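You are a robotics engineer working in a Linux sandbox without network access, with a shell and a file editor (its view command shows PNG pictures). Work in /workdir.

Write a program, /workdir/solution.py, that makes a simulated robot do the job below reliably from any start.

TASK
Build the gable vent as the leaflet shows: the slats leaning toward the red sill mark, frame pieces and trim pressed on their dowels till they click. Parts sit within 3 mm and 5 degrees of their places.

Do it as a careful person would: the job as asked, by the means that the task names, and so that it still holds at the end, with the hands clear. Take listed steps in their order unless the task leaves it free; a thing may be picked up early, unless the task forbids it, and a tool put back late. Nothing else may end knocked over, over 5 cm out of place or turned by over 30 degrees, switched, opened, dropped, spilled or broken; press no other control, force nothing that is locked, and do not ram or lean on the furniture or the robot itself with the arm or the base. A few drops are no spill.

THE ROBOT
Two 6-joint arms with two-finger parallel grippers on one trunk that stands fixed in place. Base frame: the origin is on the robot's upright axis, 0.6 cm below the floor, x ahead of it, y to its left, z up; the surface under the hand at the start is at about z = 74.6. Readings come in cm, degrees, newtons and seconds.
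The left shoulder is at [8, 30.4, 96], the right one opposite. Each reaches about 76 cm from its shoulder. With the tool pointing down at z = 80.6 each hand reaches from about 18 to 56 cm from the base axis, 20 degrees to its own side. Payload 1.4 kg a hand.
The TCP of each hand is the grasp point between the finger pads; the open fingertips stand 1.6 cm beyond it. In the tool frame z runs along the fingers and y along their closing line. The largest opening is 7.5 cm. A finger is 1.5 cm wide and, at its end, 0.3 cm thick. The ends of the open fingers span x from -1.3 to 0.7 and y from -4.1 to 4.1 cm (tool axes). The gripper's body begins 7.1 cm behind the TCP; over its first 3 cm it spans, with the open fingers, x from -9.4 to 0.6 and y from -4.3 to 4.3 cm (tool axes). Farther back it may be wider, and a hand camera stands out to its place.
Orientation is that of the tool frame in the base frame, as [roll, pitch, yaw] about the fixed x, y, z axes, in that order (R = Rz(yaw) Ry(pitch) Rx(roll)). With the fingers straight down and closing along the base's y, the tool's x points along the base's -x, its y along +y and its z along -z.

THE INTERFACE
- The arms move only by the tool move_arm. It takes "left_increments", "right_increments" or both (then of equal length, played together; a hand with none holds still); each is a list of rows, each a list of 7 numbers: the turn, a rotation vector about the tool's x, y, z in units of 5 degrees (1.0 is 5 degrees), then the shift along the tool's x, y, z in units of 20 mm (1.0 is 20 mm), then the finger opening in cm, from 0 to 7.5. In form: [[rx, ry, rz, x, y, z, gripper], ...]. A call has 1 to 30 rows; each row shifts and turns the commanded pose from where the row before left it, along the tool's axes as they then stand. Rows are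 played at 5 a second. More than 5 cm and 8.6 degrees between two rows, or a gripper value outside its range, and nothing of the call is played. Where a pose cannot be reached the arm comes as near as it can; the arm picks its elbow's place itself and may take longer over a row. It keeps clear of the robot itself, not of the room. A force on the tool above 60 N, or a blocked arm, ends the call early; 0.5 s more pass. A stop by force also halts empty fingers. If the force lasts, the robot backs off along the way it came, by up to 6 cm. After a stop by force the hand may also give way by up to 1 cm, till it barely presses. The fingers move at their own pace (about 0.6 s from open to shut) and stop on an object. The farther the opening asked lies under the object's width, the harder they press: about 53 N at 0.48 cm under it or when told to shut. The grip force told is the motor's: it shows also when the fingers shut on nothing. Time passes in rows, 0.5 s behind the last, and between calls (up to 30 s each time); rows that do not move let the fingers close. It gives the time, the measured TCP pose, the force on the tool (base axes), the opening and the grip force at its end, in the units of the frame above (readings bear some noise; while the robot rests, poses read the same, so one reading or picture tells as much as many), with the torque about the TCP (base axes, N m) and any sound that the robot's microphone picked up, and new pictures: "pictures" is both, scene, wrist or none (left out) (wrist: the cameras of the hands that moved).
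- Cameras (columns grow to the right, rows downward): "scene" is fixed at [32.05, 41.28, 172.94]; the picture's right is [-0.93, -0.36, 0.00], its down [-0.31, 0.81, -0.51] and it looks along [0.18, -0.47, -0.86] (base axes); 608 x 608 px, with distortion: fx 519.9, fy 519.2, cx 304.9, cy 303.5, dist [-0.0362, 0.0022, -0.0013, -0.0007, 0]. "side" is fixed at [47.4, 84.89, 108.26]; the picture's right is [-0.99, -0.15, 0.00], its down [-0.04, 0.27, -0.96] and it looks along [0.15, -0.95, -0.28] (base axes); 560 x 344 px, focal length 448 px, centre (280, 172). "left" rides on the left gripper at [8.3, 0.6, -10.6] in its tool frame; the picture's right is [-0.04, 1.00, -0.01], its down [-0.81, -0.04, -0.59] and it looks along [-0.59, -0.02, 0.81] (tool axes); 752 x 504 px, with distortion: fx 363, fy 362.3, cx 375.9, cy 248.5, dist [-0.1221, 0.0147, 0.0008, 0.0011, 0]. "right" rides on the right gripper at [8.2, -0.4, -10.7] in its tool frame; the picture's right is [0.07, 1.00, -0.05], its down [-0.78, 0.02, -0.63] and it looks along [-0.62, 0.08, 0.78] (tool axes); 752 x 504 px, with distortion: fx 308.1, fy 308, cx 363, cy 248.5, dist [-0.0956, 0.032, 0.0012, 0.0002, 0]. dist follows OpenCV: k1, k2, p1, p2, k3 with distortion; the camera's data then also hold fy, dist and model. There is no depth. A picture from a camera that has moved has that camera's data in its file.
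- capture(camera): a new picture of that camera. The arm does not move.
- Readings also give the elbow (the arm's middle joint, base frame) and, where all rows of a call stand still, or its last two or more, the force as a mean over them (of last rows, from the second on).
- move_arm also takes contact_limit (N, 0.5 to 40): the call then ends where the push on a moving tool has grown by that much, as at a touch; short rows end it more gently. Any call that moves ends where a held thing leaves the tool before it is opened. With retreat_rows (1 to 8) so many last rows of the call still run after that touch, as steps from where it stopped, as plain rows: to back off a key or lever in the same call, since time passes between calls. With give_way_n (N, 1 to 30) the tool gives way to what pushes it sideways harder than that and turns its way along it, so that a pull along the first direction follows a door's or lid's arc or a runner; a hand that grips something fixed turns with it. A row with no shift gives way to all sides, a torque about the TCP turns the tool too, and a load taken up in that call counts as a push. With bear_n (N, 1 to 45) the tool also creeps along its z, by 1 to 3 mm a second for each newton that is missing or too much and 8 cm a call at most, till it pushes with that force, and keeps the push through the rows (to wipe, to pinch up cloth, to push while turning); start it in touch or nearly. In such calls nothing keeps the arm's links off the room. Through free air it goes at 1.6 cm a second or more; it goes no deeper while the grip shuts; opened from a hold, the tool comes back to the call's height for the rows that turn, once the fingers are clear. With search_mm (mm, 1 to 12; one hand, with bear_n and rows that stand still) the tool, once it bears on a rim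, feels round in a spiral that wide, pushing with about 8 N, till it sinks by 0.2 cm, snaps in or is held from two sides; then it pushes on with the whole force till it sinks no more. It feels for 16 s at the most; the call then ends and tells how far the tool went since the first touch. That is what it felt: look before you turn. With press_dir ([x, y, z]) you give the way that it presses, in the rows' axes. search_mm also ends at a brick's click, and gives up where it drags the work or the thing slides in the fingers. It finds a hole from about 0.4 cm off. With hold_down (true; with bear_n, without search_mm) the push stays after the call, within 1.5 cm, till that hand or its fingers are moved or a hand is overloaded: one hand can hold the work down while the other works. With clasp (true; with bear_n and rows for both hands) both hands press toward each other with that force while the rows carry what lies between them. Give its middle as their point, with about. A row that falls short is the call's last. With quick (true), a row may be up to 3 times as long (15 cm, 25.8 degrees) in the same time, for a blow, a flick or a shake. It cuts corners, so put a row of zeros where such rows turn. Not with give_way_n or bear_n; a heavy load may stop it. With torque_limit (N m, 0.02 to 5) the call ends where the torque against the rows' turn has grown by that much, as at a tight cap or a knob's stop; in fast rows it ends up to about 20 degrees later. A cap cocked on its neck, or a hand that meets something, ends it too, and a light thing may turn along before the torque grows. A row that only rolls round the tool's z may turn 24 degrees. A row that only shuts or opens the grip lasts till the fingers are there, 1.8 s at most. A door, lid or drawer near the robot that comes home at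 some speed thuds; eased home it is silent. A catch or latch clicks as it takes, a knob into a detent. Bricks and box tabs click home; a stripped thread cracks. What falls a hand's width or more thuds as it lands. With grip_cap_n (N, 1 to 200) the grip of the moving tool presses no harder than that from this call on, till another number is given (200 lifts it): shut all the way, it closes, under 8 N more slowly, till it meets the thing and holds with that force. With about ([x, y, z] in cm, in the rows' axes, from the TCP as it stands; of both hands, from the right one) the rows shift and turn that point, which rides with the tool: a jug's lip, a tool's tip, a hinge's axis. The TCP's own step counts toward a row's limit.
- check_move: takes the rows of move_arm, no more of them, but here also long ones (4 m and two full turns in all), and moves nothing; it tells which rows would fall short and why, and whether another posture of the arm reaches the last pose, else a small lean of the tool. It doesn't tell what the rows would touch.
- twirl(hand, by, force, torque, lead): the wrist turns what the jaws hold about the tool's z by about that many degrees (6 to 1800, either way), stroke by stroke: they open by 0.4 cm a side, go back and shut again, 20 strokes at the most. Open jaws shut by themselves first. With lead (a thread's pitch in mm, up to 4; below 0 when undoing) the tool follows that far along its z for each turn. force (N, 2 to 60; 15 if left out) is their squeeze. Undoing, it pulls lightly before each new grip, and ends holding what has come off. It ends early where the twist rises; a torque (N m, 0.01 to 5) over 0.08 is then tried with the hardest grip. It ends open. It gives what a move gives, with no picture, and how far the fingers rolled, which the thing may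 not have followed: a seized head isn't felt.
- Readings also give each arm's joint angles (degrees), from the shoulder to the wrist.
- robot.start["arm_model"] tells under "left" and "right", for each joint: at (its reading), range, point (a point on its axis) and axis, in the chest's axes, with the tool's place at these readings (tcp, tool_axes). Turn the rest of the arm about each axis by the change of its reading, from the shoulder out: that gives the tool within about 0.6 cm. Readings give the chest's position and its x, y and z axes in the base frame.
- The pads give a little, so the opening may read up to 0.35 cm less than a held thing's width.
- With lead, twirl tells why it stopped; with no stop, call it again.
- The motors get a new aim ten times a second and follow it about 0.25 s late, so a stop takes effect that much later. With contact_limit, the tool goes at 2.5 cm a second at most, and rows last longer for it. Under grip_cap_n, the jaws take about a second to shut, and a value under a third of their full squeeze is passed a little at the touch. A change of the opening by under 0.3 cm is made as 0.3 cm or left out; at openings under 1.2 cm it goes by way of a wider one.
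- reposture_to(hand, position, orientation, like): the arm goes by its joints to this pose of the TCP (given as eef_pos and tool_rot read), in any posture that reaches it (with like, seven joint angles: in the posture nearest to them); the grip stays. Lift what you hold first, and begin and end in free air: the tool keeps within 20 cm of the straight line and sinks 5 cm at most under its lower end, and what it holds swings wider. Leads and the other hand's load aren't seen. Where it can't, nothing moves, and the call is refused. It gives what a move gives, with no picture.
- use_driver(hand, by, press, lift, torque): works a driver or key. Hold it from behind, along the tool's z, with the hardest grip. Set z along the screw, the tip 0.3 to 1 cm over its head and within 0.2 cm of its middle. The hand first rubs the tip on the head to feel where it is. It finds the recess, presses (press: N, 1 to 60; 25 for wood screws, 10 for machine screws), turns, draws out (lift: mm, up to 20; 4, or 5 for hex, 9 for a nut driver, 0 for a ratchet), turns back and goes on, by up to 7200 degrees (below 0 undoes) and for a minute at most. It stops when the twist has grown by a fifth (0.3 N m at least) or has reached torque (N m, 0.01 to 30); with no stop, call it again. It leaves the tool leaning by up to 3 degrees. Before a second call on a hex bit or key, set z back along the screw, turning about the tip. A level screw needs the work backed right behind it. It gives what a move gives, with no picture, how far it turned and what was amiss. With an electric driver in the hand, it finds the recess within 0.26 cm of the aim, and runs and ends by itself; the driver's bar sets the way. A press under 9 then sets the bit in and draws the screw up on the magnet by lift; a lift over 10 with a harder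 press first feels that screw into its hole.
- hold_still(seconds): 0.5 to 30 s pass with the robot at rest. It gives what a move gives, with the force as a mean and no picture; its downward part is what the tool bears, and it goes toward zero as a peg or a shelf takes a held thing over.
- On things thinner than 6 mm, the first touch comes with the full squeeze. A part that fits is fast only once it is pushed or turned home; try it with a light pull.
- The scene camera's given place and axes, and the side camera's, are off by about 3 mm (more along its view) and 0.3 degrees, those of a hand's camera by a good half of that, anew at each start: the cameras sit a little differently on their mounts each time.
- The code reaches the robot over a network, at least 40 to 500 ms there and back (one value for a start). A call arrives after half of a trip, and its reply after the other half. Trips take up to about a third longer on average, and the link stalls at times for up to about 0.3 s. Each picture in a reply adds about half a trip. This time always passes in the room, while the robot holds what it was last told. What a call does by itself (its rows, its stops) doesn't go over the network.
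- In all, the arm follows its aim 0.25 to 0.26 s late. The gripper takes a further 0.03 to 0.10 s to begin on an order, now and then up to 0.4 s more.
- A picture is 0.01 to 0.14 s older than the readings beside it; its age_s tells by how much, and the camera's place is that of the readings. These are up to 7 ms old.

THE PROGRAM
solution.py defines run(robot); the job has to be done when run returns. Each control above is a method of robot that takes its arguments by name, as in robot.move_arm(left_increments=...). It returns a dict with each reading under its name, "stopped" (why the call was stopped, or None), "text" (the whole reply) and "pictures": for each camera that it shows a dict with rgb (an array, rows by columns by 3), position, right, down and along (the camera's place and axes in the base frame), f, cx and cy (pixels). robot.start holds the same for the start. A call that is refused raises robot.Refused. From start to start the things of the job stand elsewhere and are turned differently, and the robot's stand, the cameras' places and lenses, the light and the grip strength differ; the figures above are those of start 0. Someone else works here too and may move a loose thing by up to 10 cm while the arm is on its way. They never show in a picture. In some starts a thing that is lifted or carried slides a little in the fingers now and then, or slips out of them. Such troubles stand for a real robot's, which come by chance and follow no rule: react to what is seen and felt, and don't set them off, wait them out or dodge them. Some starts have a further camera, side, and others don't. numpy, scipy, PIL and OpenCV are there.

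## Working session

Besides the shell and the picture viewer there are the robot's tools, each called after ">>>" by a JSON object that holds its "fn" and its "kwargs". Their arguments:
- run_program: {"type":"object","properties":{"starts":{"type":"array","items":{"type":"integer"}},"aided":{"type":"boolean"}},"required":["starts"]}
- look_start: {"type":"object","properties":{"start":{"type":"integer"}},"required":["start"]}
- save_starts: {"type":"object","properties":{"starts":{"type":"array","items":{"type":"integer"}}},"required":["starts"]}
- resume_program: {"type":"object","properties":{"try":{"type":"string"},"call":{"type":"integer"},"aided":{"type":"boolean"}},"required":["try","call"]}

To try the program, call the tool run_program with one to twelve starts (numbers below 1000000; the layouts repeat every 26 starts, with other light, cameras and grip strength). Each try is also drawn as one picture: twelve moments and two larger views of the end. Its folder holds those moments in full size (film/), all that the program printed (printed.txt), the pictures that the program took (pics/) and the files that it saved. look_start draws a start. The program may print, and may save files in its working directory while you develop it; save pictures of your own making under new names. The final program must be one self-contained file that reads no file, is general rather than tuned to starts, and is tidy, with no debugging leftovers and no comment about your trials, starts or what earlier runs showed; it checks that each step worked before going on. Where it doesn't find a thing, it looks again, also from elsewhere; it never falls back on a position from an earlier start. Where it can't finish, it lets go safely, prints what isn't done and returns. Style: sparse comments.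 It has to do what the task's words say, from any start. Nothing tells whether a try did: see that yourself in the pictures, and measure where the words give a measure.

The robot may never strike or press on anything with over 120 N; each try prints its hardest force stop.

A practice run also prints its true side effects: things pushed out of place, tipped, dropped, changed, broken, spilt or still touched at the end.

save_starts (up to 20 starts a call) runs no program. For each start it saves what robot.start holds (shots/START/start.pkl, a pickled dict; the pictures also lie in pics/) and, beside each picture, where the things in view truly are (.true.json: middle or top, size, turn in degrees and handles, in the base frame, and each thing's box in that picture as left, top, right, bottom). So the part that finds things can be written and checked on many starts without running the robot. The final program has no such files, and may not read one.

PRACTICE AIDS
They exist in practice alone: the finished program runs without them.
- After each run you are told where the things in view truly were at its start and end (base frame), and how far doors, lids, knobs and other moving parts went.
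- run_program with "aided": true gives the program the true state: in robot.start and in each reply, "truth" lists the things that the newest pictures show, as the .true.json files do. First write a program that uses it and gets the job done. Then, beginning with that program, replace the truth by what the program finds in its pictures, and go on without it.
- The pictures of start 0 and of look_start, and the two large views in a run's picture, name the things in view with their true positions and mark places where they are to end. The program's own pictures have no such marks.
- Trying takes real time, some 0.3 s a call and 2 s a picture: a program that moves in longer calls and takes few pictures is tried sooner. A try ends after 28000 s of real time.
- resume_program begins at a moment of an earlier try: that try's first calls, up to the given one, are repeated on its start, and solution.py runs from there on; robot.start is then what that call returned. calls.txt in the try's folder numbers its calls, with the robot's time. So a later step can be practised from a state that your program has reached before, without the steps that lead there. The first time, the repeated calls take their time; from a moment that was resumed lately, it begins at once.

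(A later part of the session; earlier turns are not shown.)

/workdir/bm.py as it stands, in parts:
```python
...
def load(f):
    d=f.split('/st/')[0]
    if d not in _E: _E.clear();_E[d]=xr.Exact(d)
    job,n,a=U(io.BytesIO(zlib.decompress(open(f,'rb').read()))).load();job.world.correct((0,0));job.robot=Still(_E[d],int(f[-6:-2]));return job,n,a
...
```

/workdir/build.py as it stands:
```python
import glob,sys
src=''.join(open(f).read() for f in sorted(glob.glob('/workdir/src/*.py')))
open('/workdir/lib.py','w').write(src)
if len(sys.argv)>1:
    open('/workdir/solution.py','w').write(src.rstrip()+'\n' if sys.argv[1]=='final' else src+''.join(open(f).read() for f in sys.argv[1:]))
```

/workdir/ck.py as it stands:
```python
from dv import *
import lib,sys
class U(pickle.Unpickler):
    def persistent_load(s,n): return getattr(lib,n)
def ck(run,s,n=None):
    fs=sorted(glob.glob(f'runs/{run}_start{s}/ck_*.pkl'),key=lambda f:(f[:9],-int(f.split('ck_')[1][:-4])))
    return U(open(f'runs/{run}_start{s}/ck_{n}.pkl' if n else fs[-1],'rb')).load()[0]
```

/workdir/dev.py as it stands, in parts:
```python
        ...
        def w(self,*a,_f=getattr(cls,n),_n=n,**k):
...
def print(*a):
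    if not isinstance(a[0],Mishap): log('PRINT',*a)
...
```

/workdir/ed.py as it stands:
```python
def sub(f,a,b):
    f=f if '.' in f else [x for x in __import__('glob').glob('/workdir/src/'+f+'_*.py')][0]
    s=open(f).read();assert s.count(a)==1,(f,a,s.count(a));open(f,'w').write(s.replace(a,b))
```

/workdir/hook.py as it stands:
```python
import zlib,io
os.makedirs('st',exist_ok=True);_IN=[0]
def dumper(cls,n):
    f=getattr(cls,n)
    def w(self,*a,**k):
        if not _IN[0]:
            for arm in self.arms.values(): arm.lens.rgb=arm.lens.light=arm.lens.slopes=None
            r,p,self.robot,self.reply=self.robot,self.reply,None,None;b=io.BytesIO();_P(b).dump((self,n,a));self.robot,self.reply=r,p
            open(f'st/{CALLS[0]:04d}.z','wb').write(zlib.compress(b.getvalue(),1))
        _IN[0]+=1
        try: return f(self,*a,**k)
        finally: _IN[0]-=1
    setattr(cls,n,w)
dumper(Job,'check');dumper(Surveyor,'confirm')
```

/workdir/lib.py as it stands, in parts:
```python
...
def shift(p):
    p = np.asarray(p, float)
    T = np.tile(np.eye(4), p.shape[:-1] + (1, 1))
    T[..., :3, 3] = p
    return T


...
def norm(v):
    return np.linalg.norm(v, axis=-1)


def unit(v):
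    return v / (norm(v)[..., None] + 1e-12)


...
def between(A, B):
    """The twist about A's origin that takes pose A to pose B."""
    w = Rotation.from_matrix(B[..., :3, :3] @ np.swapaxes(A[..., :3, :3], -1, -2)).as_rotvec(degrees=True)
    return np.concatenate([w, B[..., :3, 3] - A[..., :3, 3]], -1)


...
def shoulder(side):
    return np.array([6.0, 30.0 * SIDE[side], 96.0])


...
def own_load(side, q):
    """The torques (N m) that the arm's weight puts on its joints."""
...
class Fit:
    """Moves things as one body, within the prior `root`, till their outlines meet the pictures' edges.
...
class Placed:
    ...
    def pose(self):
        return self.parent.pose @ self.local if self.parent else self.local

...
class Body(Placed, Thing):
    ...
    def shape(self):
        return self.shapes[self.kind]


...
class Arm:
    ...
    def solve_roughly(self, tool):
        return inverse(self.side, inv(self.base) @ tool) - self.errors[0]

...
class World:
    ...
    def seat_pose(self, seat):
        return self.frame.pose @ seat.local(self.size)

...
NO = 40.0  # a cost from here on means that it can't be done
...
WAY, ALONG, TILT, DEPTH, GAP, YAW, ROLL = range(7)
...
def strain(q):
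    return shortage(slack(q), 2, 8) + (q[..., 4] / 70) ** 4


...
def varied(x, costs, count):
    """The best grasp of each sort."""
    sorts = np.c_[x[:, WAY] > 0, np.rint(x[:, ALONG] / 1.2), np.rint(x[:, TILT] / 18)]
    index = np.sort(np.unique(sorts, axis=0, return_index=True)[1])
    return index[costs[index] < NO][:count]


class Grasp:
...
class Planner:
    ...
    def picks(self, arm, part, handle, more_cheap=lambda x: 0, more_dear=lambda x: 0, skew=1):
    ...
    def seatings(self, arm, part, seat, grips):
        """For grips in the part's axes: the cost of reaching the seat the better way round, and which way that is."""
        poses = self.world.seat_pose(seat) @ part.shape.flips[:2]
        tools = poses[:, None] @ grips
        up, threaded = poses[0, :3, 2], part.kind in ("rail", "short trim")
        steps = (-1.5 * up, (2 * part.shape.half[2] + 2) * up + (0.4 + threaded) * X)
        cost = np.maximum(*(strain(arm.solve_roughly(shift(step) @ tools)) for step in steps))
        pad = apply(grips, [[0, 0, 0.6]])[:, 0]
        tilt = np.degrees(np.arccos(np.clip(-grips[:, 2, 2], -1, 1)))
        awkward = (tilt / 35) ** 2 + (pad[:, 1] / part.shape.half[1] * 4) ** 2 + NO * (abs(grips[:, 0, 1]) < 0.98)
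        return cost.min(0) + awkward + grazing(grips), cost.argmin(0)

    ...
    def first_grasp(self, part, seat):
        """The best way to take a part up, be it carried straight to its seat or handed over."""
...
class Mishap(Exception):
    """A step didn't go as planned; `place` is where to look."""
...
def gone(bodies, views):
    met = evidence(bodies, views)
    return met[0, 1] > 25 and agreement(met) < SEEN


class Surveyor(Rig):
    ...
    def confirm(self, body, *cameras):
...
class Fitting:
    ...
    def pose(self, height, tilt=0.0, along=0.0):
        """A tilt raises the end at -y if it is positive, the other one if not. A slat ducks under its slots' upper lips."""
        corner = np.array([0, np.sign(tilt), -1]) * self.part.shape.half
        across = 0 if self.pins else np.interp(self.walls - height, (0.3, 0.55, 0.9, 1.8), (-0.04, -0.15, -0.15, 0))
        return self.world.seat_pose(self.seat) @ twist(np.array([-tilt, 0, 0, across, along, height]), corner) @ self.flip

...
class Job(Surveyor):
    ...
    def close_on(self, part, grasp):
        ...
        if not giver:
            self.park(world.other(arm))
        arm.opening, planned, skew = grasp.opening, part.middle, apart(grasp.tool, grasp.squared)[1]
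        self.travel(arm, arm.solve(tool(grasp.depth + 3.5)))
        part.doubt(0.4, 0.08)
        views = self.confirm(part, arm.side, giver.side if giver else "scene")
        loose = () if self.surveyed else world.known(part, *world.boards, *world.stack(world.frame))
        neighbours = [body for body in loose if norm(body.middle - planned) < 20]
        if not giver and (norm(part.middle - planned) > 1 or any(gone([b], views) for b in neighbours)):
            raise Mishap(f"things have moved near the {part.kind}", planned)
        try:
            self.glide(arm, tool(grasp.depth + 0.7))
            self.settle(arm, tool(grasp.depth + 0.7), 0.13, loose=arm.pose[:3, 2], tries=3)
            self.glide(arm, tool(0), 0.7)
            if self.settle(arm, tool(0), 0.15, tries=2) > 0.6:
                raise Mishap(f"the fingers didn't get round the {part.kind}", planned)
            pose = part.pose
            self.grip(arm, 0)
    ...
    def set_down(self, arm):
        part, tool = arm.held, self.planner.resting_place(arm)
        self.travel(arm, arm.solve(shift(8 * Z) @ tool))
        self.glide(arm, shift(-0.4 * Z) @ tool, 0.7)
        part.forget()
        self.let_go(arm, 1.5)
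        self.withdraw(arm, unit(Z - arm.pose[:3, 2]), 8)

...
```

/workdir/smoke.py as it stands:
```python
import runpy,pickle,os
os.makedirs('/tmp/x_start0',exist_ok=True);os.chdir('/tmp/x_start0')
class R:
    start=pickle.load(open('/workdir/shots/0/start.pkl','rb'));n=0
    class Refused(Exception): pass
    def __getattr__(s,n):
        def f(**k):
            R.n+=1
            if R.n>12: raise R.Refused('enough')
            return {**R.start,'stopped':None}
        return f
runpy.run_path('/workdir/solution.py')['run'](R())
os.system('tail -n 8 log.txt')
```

```bash
cd /workdir && ls runs/035_start63/st | tr '\n' ' ' | tail -c 200; cat > /tmp/a.py <<'E'
from bm import *
import glob
f=max(x for x in glob.glob('runs/035_start63/st/*.z') if int(x[-6:-2])<=702)
job,n,a=load(f);w=job.world
su=w.belief.surprise
def s2(*a): r=su(*a);print('  surprise',round(r,1));return r
w.belief.surprise=s2
F=lib.Fit.__init__
def fi(self,views,things,*a,**k):
    F(self,views,things,*a,**k);print('fit',[t.kind[:5] for t in things][:3],len(views),round(self.quality,2),int(self.count),between(things[0].pose,self.pose))
lib.Fit.__init__=fi
arm=w.arms['right'];print(arm.q,arm.errors,lib.own_load('right',arm.q));p=arm.pose
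job.confirm(*a);print(between(p,arm.pose),arm.errors)
E
python3 - < /tmp/a.py
```

```text
7.z 0596.z 0601.z 0608.z 0614.z 0627.z 0632.z 0637.z 0645.z 0649.z 0656.z 0662.z 0667.z 0674.z 0679.z 0685.z 0694.z 0699.z 0722.z 0746.z 0770.z 0793.z 0803.z 0808.z 0813.z 0822.z 0827.z 0832.z 0840.z [-21.13  59.23 -38.32 -41.8   -7.13 -15.55] [[-0.08 -0.27 -0.14  5.55  0.91 -0.19]
 [ 0.09 -0.51 -0.13  1.96 -0.89 -0.94]
 [ 0.    0.05  0.04  0.31  0.3   0.  ]
 [ 0.   -0.07 -0.21  0.14  0.12  0.  ]
 [ 0.    0.   -0.   -0.   -0.    0.  ]] [ 0.   12.38  5.59  0.53  0.07 -0.  ]
fit ['board'] 1 0.31 158 [-0.18 -0.2   0.02  0.11 -0.09  0.04]
fit ['board'] 1 0.64 150 [-0.36 -1.37  0.52  0.97  0.21 -0.33]
fit ['board'] 1 0.64 149 [-0.   -0.04  0.03  0.   -0.01 -0.01]
  surprise 9.3
  surprise 9.3
fit ['frame', 'long ', 'long '] 1 0.64 348 [-0.01  0.01 -0.04 -0.02 -0.05  0.02]
fit ['frame'] 1 0.58 69 [ 0.23  0.12 -0.48 -0.05 -0.04  0.02]
fit ['long '] 1 0.75 68 [ 0.   -0.07  0.02 -0.01  0.   -0.  ]
fit ['long '] 1 0.62 60 [-0.04 -0.04 -0.05  0.04 -0.    0.01]
fit ['short'] 1 0.61 42 [-0.    0.01 -0.01 -0.01  0.02 -0.01]
fit ['rail'] 1 0.71 19 [-0.01  0.04  0.05  0.    0.01 -0.01]
fit ['slat'] 1 0.55 18 [ 0.03 -0.02 -0.01 -0.01 -0.04  0.03]
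fit ['slat'] 1 0.54 18 [ 0.04  0.01  0.03 -0.01 -0.04  0.03]
fit ['slat'] 1 0.52 18 [ 0.03  0.04  0.07 -0.01 -0.02  0.01]
fit ['slat'] 1 0.56 18 [-0.03  0.   -0.01  0.01  0.03 -0.02]
fit ['slat'] 1 0.63 18 [ 0.04  0.02  0.04 -0.01 -0.03  0.03]
  surprise 5.2
  surprise 2.3
  surprise 2.9
  surprise 0.8
  surprise 0.6
  surprise 3.0
  surprise 2.8
  surprise 1.7
  surprise 1.6
  surprise 2.6
  surprise 5.2
  surprise 2.3
  surprise 2.9
  surprise 0.8
  surprise 0.6
  surprise 3.0
  surprise 2.8
  surprise 1.7
  surprise 1.6
  surprise 2.6
fit ['board', 'board'] 1 0.75 223 [ 0.02 -0.   -0.01  0.01 -0.02  0.  ]
fit ['board'] 1 0.8 133 [ 0.07 -0.02 -0.02  0.01 -0.02 -0.01]
fit ['board'] 1 0.66 90 [ 0.01 -0.02  0.1   0.01  0.   -0.01]
  surprise 1.5
  surprise 1.0
  surprise 1.5
  surprise 1.0
fit ['short'] 2 0.26 137 [ 0.16  0.06 -0.11  0.1   0.04  0.06]
fit ['short'] 2 0.73 133 [ 1.25 -1.13  0.77  1.11  0.37 -0.01]
fit ['short'] 1 0.86 106 [ 0.07  0.01  0.01 -0.01  0.    0.01]
fit ['short'] 1 0.24 27 [-0.08 -0.08 -0.09  0.02  0.05 -0.05]
  surprise 8.0
  surprise 2.3
[-0.01  0.1  -0.05 -0.06 -0.04 -0.02] [[-0.08 -0.27 -0.14  5.55  0.9  -0.19]
 [ 0.09 -0.51 -0.13  1.96 -0.89 -0.95]
 [ 0.    0.05  0.04  0.31  0.3   0.  ]
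 [ 0.   -0.07 -0.21  0.14  0.12  0.  ]
 [-0.04  0.01  0.02  0.06 -0.04  0.01]]
```

```bash
cd /workdir && cat > /tmp/e.py <<'E'
from ed import sub
sub('g','''        steps = (-1.5 * up, (2 * part.shape.half[2] + 2) * up + (0.4 + threaded) * X)
        cost = np.maximum(*(strain(arm.solve_roughly(shift(step) @ tools)) for step in steps))
''','''        above, out = (2 * part.shape.half[2] + 2) * up, unit((poses[0, :3, 3] - shoulder(arm.side)) * (1, 1, 0))
        steps = (-1.5 * up, above + (0.4 + threaded) * X, above + (1.4 + threaded) * out)
        low, high, stretched = (strain(arm.solve_roughly(shift(step) @ tools)) for step in steps)
        cost = np.maximum(low, high) + 4 * (stretched > NO)
''')
sub('j','''        if not giver and (norm(part.middle - planned) > 1 or any(gone([b], views) for b in neighbours)):
''','''        shifted = norm(part.middle - planned) > (2.5 if self.surveyed else 1)
        if not giver and (shifted or any(gone([body], views) for body in neighbours)):
''')
E
python3 - < /tmp/e.py && python3 build.py dev.py hook.py && cat > /tmp/a.py <<'E'
from ck import *
G=lib.Grasp.__init__
def gi(s,arm,h,x,c): G(s,arm,h,x,c);print('   ',arm.side,round(c,1),x.round(1))
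lib.Grasp.__init__=gi
for r,s,n in (('035',80,163),('035',62,152),('035',62,678),('033',70,667)):
    job=ck(r,s,n);w=job.world;P=job.planner;seat=[s for s in job.seats if not s.part][0];print(s,seat.name,w.seat_pose(seat)[:3,3])
    for part in [p for p in w.parts if not p.fixed and p.kind==seat.kind]:
        print(part.middle,part.pose[2,:3]);P.first_grasp(part,seat)
E
python3 - < /tmp/a.py; sed -n '/^152 fill/,/^18[0-9]/p' runs/035_start62/log.txt | cut -c1-150 | head -16
```

```text
80 head rail [41.07 16.44 78.27]
[ 51.88 -21.73  78.01] [-0.01 -0.    1.  ]
    left 33.4 [ 0.6 -1.9 54.3  0.8  1.   1.7  3.2]
    right 31.3 [ -0.1   1.  -47.5   0.8   0.6  -4.7  -1.9]
    right 27.2 [ -0.9  -1.  -55.4   2.3   1.    0.    0. ]
    left 29.2 [ 0.7 -5.4 53.1  2.1  0.9  0.   0. ]
    left 101.6 [ 0.4 -0.4 -9.9  2.5  1.   0.   0. ]
    right 28.9 [-0.3 -3.2 11.6  2.2  0.8  0.  -0. ]
[ 56.55 -19.59  78.01] [-0. -0.  1.]
    left 33.4 [ 0.  -2.9 47.9  1.   1.1 -0.2 15.3]
    right 30.4 [ -0.4   0.9 -46.    1.2   0.9  -7.2   0.3]
    right 28.5 [ -0.6   0.5 -55.6   1.4   1.    0.    0. ]
    left 30.3 [ 0.4 -5.1 53.4  1.8  0.9  6.5  0. ]
    left 106.0 [ 0.3 -0.3  9.3  3.1  1.   0.   0. ]
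    right 29.0 [  0.1   2.3 -14.3   3.    1.   -2.6   0.9]
62 head rail [52.04  8.6  76.98]
[ 53.25 -19.62  76.75] [-0. -0.  1.]
    left 24.1 [ 0.4 -2.6 40.7  1.   0.7  0.  21.8]
    right 71.7 [  0.8  -0.3 -15.8   1.4   0.6   0.2   0.2]
    right 31.5 [ -0.7   2.3 -49.1   2.5   1.    0.    0. ]
    left 30.6 [ 0.1 -5.4 42.6  1.3  1.   2.6 12. ]
    left 30.6 [ -0.3   3.4 -45.9   1.1   1.    0.    0. ]
    right 29.8 [ 1.  -6.  19.2  2.5  0.8 -0.   1.8]
[ 64.45 -13.38  75.06] [-0.99 -0.06  0.11]
    right 31.9 [ 0.3  2.3 -0.6  2.2  1.   0.   0. ]
    left 31.0 [ 1.  -6.  52.3  0.9  0.5  0.4 -0.3]
    left 25.6 [ -0.5   1.9 -28.2   1.2   1.    0.    0. ]
    right 27.6 [ 0.7 -1.  48.8  0.7  0.7 19.2  0. ]
62 head trim [52.02  8.81 80.17]
[ 44.2  -39.82  75.02] [ 0.01 -0.    1.  ]
    right 70.5 [-0.4  0.1 22.1  0.9  1.2 -0.1  0. ]
    left 20.0 [ -0.6   0.9 -46.9   0.9   1.    0.    0. ]
    right 22.0 [-0.2 -3.7 29.7  0.9  0.8  0.  -0. ]
[ 59.42 -37.31  75.03] [-0.01 -0.    1.  ]
    right 73.7 [-0.7  1.2 21.8  0.7  1.2 16.3  0. ]
    left 23.2 [ 0.1 -1.8 24.8  1.4  1.   0.   0. ]
    right 25.2 [  0.4   3.9 -30.    0.7   0.5 -30.6  -0. ]
70 head trim [41.13 16.11 81.18]
[ 48.26 -40.42  75.93] [0. 0. 1.]
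    right 31.6 [ 0.8 -0.2 51.4  0.7  1.2  0.   0. ]
    left 106.0 [  0.5   0.  -10.1   1.3   1.    0.    0. ]
    right 29.1 [ 0.9 -5.6  9.2  1.2  1.1 -0.   0. ]
[ 60.82 -39.26  75.94] [-0.02 -0.    1.  ]
    right 36.7 [ 0.3 -0.  50.8  0.5  0.8 20.3 -0.2]
    left 22.4 [ 0.7 -0.9 29.3  1.1  1.   0.   0. ]
    right 24.4 [  0.7   3.8 -36.    0.4   1.1 -19.7   0. ]
152 fill >head rail
152  fetch >head rail
152   close_on rail@[ 53 -20  77] G(r c28.8 [  0.3  -0.9 -10.2   1.7   1.    0.   -0. ])
157    see r bo71/170 ra82/135 sl78/120 sl82/103 sl80/101 RA85/109 
157    see s bo73/109 fr64/59 RA77/25 [-0.54 -0.12  0.03 -0.02  0.03  0.07]
159    settle 0.05/0.13 in 1
160    settle 0.14/0.15 in 0
161   lift R G(r c28.8 [  0.3  -0.9 -10.2   1.7   1.    0.   -0. ])
162  get_ready R >head rail
165   see r bo70/160 ra83/143 sl78/126 sl78/103 fr70/20 RA81/67 
165   see s bo71/110 fr65/54 RA72/18 [-0.06 -0.26  0.04  0.01 -0.07 -0.33]
165   seating 56.7 rel 0.0
165   MISHAP no way to hand the rail over
165 survey 
168  see s bo71/110 fr65/54 
171  see l fr70/162 le79/147 bo59/144 
```

```bash
cd /workdir && cat > /tmp/e.py <<'E'
from ed import sub
sub('g','''        for arm in arms if handle.pose[2, 2] > 0.9 else ():
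''','''        upright = handle.pose[2, 2] > 0.9
        for arm in arms if upright else ():
''')
sub('g','''        for arm in arms if min([o.cost for o in options], default=NO) > 13 else ():
            x, costs = self.picks(arm, part, handle)
            index = varied(x, costs, 50)
''','''        if min([o.cost for o in options], default=NO) < 13:
            arms = []
        for arm, urge in itertools.product(arms, {0, upright / 6}):
            def aside(x):  # a grasp at one end that leans away leaves room for the other hand
                return urge * x[:, ALONG] / handle.half[1] * x[:, TILT]

            x, costs = self.picks(arm, part, handle, aside)
            costs -= aside(x)
            index = varied(x, costs, 50)
''')
E
python3 - < /tmp/e.py && python3 build.py dev.py hook.py && time python3 - < /tmp/a.py
```

```text
80 head rail [41.07 16.44 78.27]
[ 51.88 -21.73  78.01] [-0.01 -0.    1.  ]
    left 33.4 [ 0.6 -1.9 54.3  0.8  1.   1.7  3.2]
    right 31.3 [ -0.1   1.  -47.5   0.8   0.6  -4.7  -1.9]
    right 27.2 [ -0.9  -1.  -55.4   2.3   1.    0.    0. ]
    left 29.2 [ 0.7 -5.4 53.1  2.1  0.9  0.   0. ]
    right 27.6 [ -0.7   0.8 -54.4   2.6   1.    0.    0. ]
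    left 29.6 [ 0.4 -5.6 54.   1.7  1.1  0.   0. ]
    left 104.1 [ 0.7 -0.5 -2.1  2.2  1.   0.   0. ]
    right 28.9 [-0.9 -4.5 10.3  2.1  0.8  0.   0. ]
    left 15.4 [ 0.  -0.8 28.9  2.8  1.   0.   0. ]
    right 17.4 [  0.1   4.7 -41.9   2.7   0.5  -0.    0. ]
[ 56.55 -19.59  78.01] [-0. -0.  1.]
    left 30.6 [ 0.7 -2.2 49.5  1.1  0.6  1.  17. ]
    right 21.9 [  0.4   0.7 -30.2   0.7   1.1  -1.7   8.7]
    right 68.3 [  0.7   1.2 -38.8   2.2   1.    0.    0. ]
    left 30.4 [ 0.7 -5.6 55.3  1.6  1.2  0.4  0. ]
    right 69.2 [  0.6   0.5 -43.1   1.    1.    0.    0. ]
    left 30.4 [ 0.8 -5.4 57.1  2.9  1.   1.3  0.6]
    left 106.9 [-0.5 -0.1 -2.   2.6  1.   0.   0. ]
    right 28.9 [ 0.7 -2.3 -9.2  3.1  0.9 -0.8  0.3]
    left 16.0 [ 0.6 -1.1 27.3  2.6  1.   0.   0. ]
    right 18.0 [  1.    4.8 -35.2   1.5   1.  -11.6   0. ]
62 head rail [52.04  8.6  76.98]
[ 53.25 -19.62  76.75] [-0. -0.  1.]
    left 29.0 [ 0.2 -3.8 37.1  1.   0.8  0.  23.4]
    right 71.8 [  0.   -0.2 -12.1   1.6   0.8  -0.5  -0.5]
    right 31.9 [ -1.    3.8 -34.1   2.7   1.    0.    0. ]
    left 30.8 [ 0.4 -5.2 45.8  0.9  0.7 19.6  0. ]
    right 31.6 [ -0.7   1.7 -46.    1.8   1.    0.    0. ]
    left 30.7 [ 0.9 -5.6 44.1  1.5  1.   4.5  8.6]
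    left 105.5 [ -1.   -0.7 -29.3   1.8   1.    0.    0. ]
    right 28.9 [-0.5 -4.4 -8.7  3.2  1.2  0.  -0.6]
    left 26.8 [ 0.8 -3.  30.8  3.   1.   0.   0. ]
    right 28.8 [ -0.6   4.  -47.8   1.1   0.6  -0.   -0. ]
[ 64.45 -13.38  75.06] [-0.99 -0.06  0.11]
    right 31.2 [ 0.9  2.  -4.5  2.2  1.   0.   0. ]
    left 30.8 [ 0.4 -6.  51.9  1.   0.6  0.   0. ]
    left 24.3 [ -1.    1.5 -27.4   1.8   1.    0.    0. ]
    right 26.3 [ 0.9 -2.  46.8  1.1  0.3 22.  -0. ]
62 head trim [52.02  8.81 80.17]
[ 44.2  -39.82  75.02] [ 0.01 -0.    1.  ]
    right 70.5 [-0.5  0.  21.7  0.9  1.3 -0.  -0. ]
    left 19.9 [ -0.5   1.5 -45.4   1.    1.    0.    0. ]
    right 21.9 [-0.4 -3.6 29.7  0.8  0.8 -0.  -0. ]
    left 15.1 [ -0.9   0.4 -20.3   1.3   1.    0.    0. ]
    right 17.1 [-0.4 -5.5 37.7  1.   1.   0.   0. ]
[ 59.42 -37.31  75.03] [-0.01 -0.    1.  ]
    right 73.6 [-0.7  0.5 24.5  0.6  1.3 16.2  0. ]
    left 21.8 [ 0.6 -1.1 28.   1.2  1.   0.   0. ]
    right 23.8 [  0.8   2.5 -41.9   0.7   0.8 -25.7  -0. ]
    left 20.2 [ -0.6   1.8 -26.    1.4   1.    0.    0. ]
    right 22.2 [-0.6 -4.3 39.1  0.6  0.6 23.9  0. ]
70 head trim [41.13 16.11 81.18]
[ 48.26 -40.42  75.93] [0. 0. 1.]
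    right 31.7 [ 0.5  0.2 51.7  0.7  1.2 -0.1 -0.1]
    left 106.6 [ 0.6 -0.  -9.4  1.3  1.   0.   0. ]
    right 29.0 [ 0.7 -3.1 11.   1.2  1.   0.   0. ]
    left 21.9 [ -0.5   2.4 -29.6   1.3   1.    0.    0. ]
    right 23.9 [ 0.1 -5.6 46.5  0.8  1.3  0.   0. ]
[ 60.82 -39.26  75.94] [-0.02 -0.    1.  ]
    right 36.0 [ -0.9  -0.3 -50.6   0.6   0.7 -19.6   0. ]
    left 105.7 [-0.7 -0.6 10.9  0.9  1.   0.   0. ]
    right 30.1 [  0.3   1.9 -19.9   0.6   0.8 -23.8   0. ]
    left 19.8 [ 0.1 -1.1 29.5  1.4  1.   0.   0. ]
    right 21.8 [  0.1   4.4 -39.2   1.1   0.4 -21.6   0. ]
real	0m30.662s
user	0m29.989s
sys	0m0.478s
```

```bash
cd /workdir && cat > /tmp/e.py <<'E'
from ed import sub
sub('j','''                raise Mishap(f"no way to hand the {part.kind} over", part.middle)
''','''                self.set_down(arm)
                raise Mishap(f"no way to hand the {part.kind} over", arm.pose[:3, 3])
''')
E
python3 - < /tmp/e.py && python3 build.py dev.py hook.py; awk '$1>=712 && $1<=826' runs/035_start62/log.txt | grep -v "see [ls]" | sed 's/see r .*SH/SH/' | cut -c1-120; ./ov 035 62 2 0.8 796l 796r 804r 804l 2>&1 | tail -1; ls runs/035_start62/ov | awk '$1>"780" && $1<"810"' | tr '\n' ' '
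```

```text
712   seating 7.3 rel 0.0
712  mount L >head trim
717   SH63/76 [ 1.29  0.24 -0.11 -0.01  0.02 -0.14]
717   offs [-0.07 -0.32  3.94] [-0.03 -0.32  4.11]
719   settle 0.02/0.12 in 1
722   SH61/79 [-0.06 -0.28  0.22  0.02 -0.06  0.01]
724   settle 0.03/0.1 in 2
726   felt [-0.08 -0.03  0.95] [-0.07 -0.03  0.91]
730   SH68/75 [ 0.93 -0.14 -0.31 -0.02  0.09 -0.01]
730   offs [-0.09  0.03  0.99] [0.03 0.03 1.02]
733   settle 0.06/0.07 in 3
734   felt [-0.08  0.13  0.89] [-0.1   0.13  0.94]
738   SH64/76 [-0.38 -0.18  1.33 -0.01 -0.47 -0.05]
738   offs [ 0.1  -0.01  1.04] [-0.2  -0.02  1.16]
748   settle 0.11/0.07 in 10
749   felt [ 0.1  -0.13  1.  ] [ 0.09 -0.13  0.94]
753   SH71/75 [ 2.13 -0.36  0.43  0.17  0.45 -0.06]
753   offs [0.3  0.04 1.01] [0.2  0.04 1.16]
763   settle 0.15/0.07 in 10
764   felt [-0.12  0.24  0.76] [-0.13  0.24  0.79]
768   SH66/75 [-0.37 -0.07  1.44  0.03 -0.41 -0.02]
768   offs [0.1  0.02 1.07] [-0.16  0.01  1.09]
778   settle 0.14/0.07 in 10
779   felt [-0.17  0.05  0.88] [-0.14  0.05  0.89]
783   SH67/75 [ 0.35 -0.35  0.66  0.06  0.02 -0.01]
787   SH40/52 [ 5.69  0.21 -1.52 -0.13  0.11 -0.64]
787   offs [-0.15  0.27 -0.1 ] [-0.11  0.2   1.11]
790   settle 0.61/0.07 in 3
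791   felt [-0.03  0.63  0.24] [-0.12  0.63  0.48]
795   SH63/55 [ 1.05 -0.29 -0.69 -0.05  0.38 -0.29]
795   offs [-0.24  0.52  0.31] [-0.04  0.51  0.59]
800  SH73/63 [-0.78 -0.04 -0.   -0.    0.    0.94]
800  press   
804   MISHAP the head trim has left its place
804 survey 
805  adrift 1 [-0.8  -0.28 -0.86  0.61  1.63  0.26] [ 19. -36.  19. -45.   1.   0.]
817  see r lo76/150 lo87/104 fr48/70 
820  see r lo84/141 lo90/115 fr65/89 
821  take_stock 
821   see r lo77/150 lo87/104 fr47/70 
821   see r lo83/142 lo90/115 fr65/89 
821 bring_frame 
821 FRAME 40,5,-66
821 fill >head trim
821  fetch >head trim
821   close_on short trim@[51 10 81] G(l c5.8 [ -0.5   0.1 -16.1   1.3   1.2   0.5   0. ])
no 804r
783l.jpg 783r.jpg 787l.jpg 787r.jpg 795l.jpg 795r.jpg 800l.jpg 800r.jpg 804l.jpg 807s.jpg 
```

```bash
cd /workdir && awk '$1>=712 && $1<=805' runs/035_start62/log.txt | grep "see l" | cut -c1-120; ./ov 035 62 2 1 783l 783r 787l 787r 800r 804l
```

```text
712   see l lo69/205 sl41/38 SH61/54 
717   see l lo72/112 sl41/40 fr55/13 SH61/52 
722   see l SH64/51 
730   see l lo55/102 SH50/35 
738   see l SH52/35 
753   see l fr51/8 SH51/34 
768   see l SH54/32 
783   see l lo70/113 fr49/17 SH50/31 
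787   see l lo69/108 SH75/30 
795   see l fr57/12 SH74/30 
800  see l lo68/176 SH76/53 
804   see l lo81/132 fr50/33 SH72/146 [-0.18 -0.26 -0.01 -0.    0.    0.01]
```

View /workdir/v/m.png

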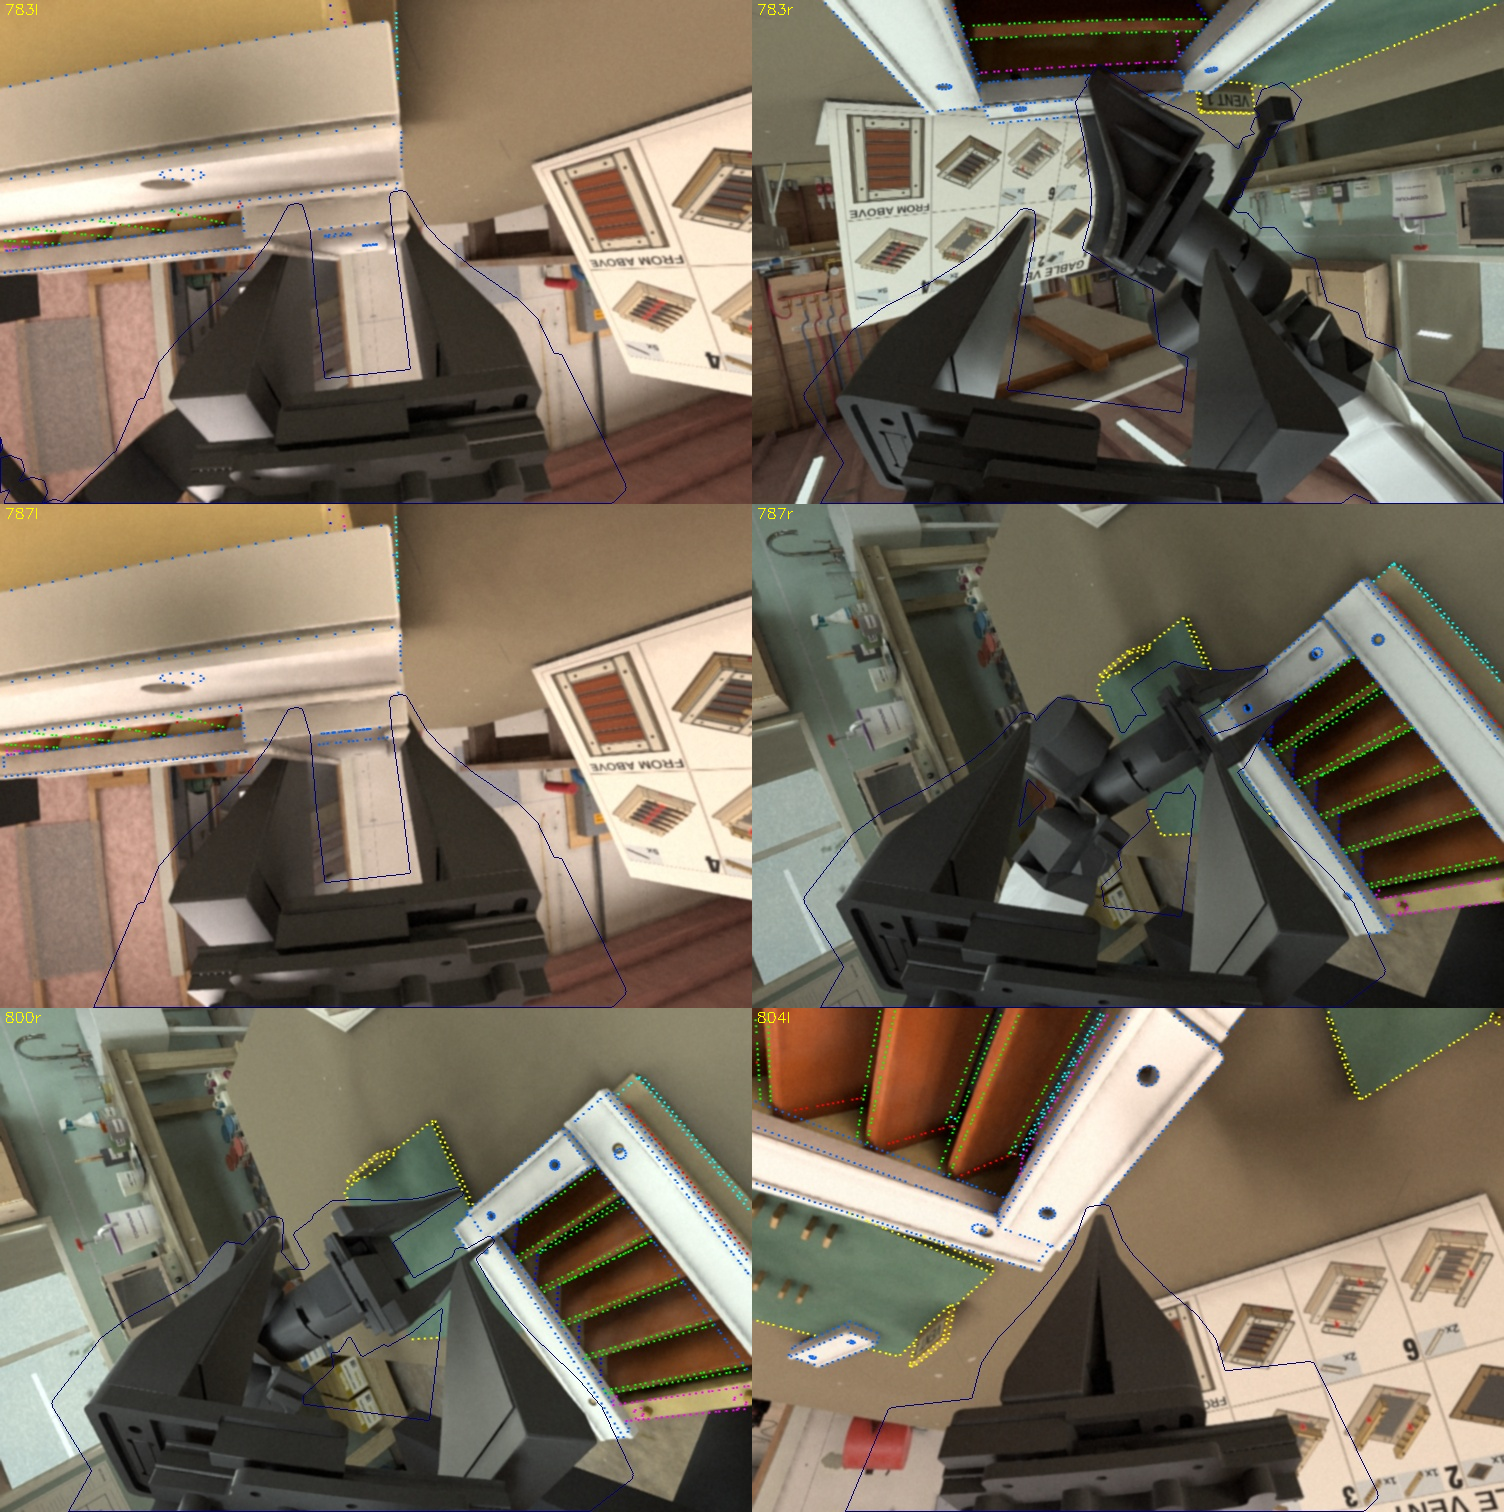

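```bash
cd /workdir && cp -r src /tmp/src_ctx10_a && python3 build.py dev.py hook.py && python3 smoke.py | tail -3
```

```text
 12  PRINT enough
 12 PRINT Not done: left jamb, right jamb, head rail, sill rail, slat 5, slat 4, slat 3, slat 2, slat 1, left trim, right trim, head trim, sill trim
 12 END 1s 2cpu MB 149
```

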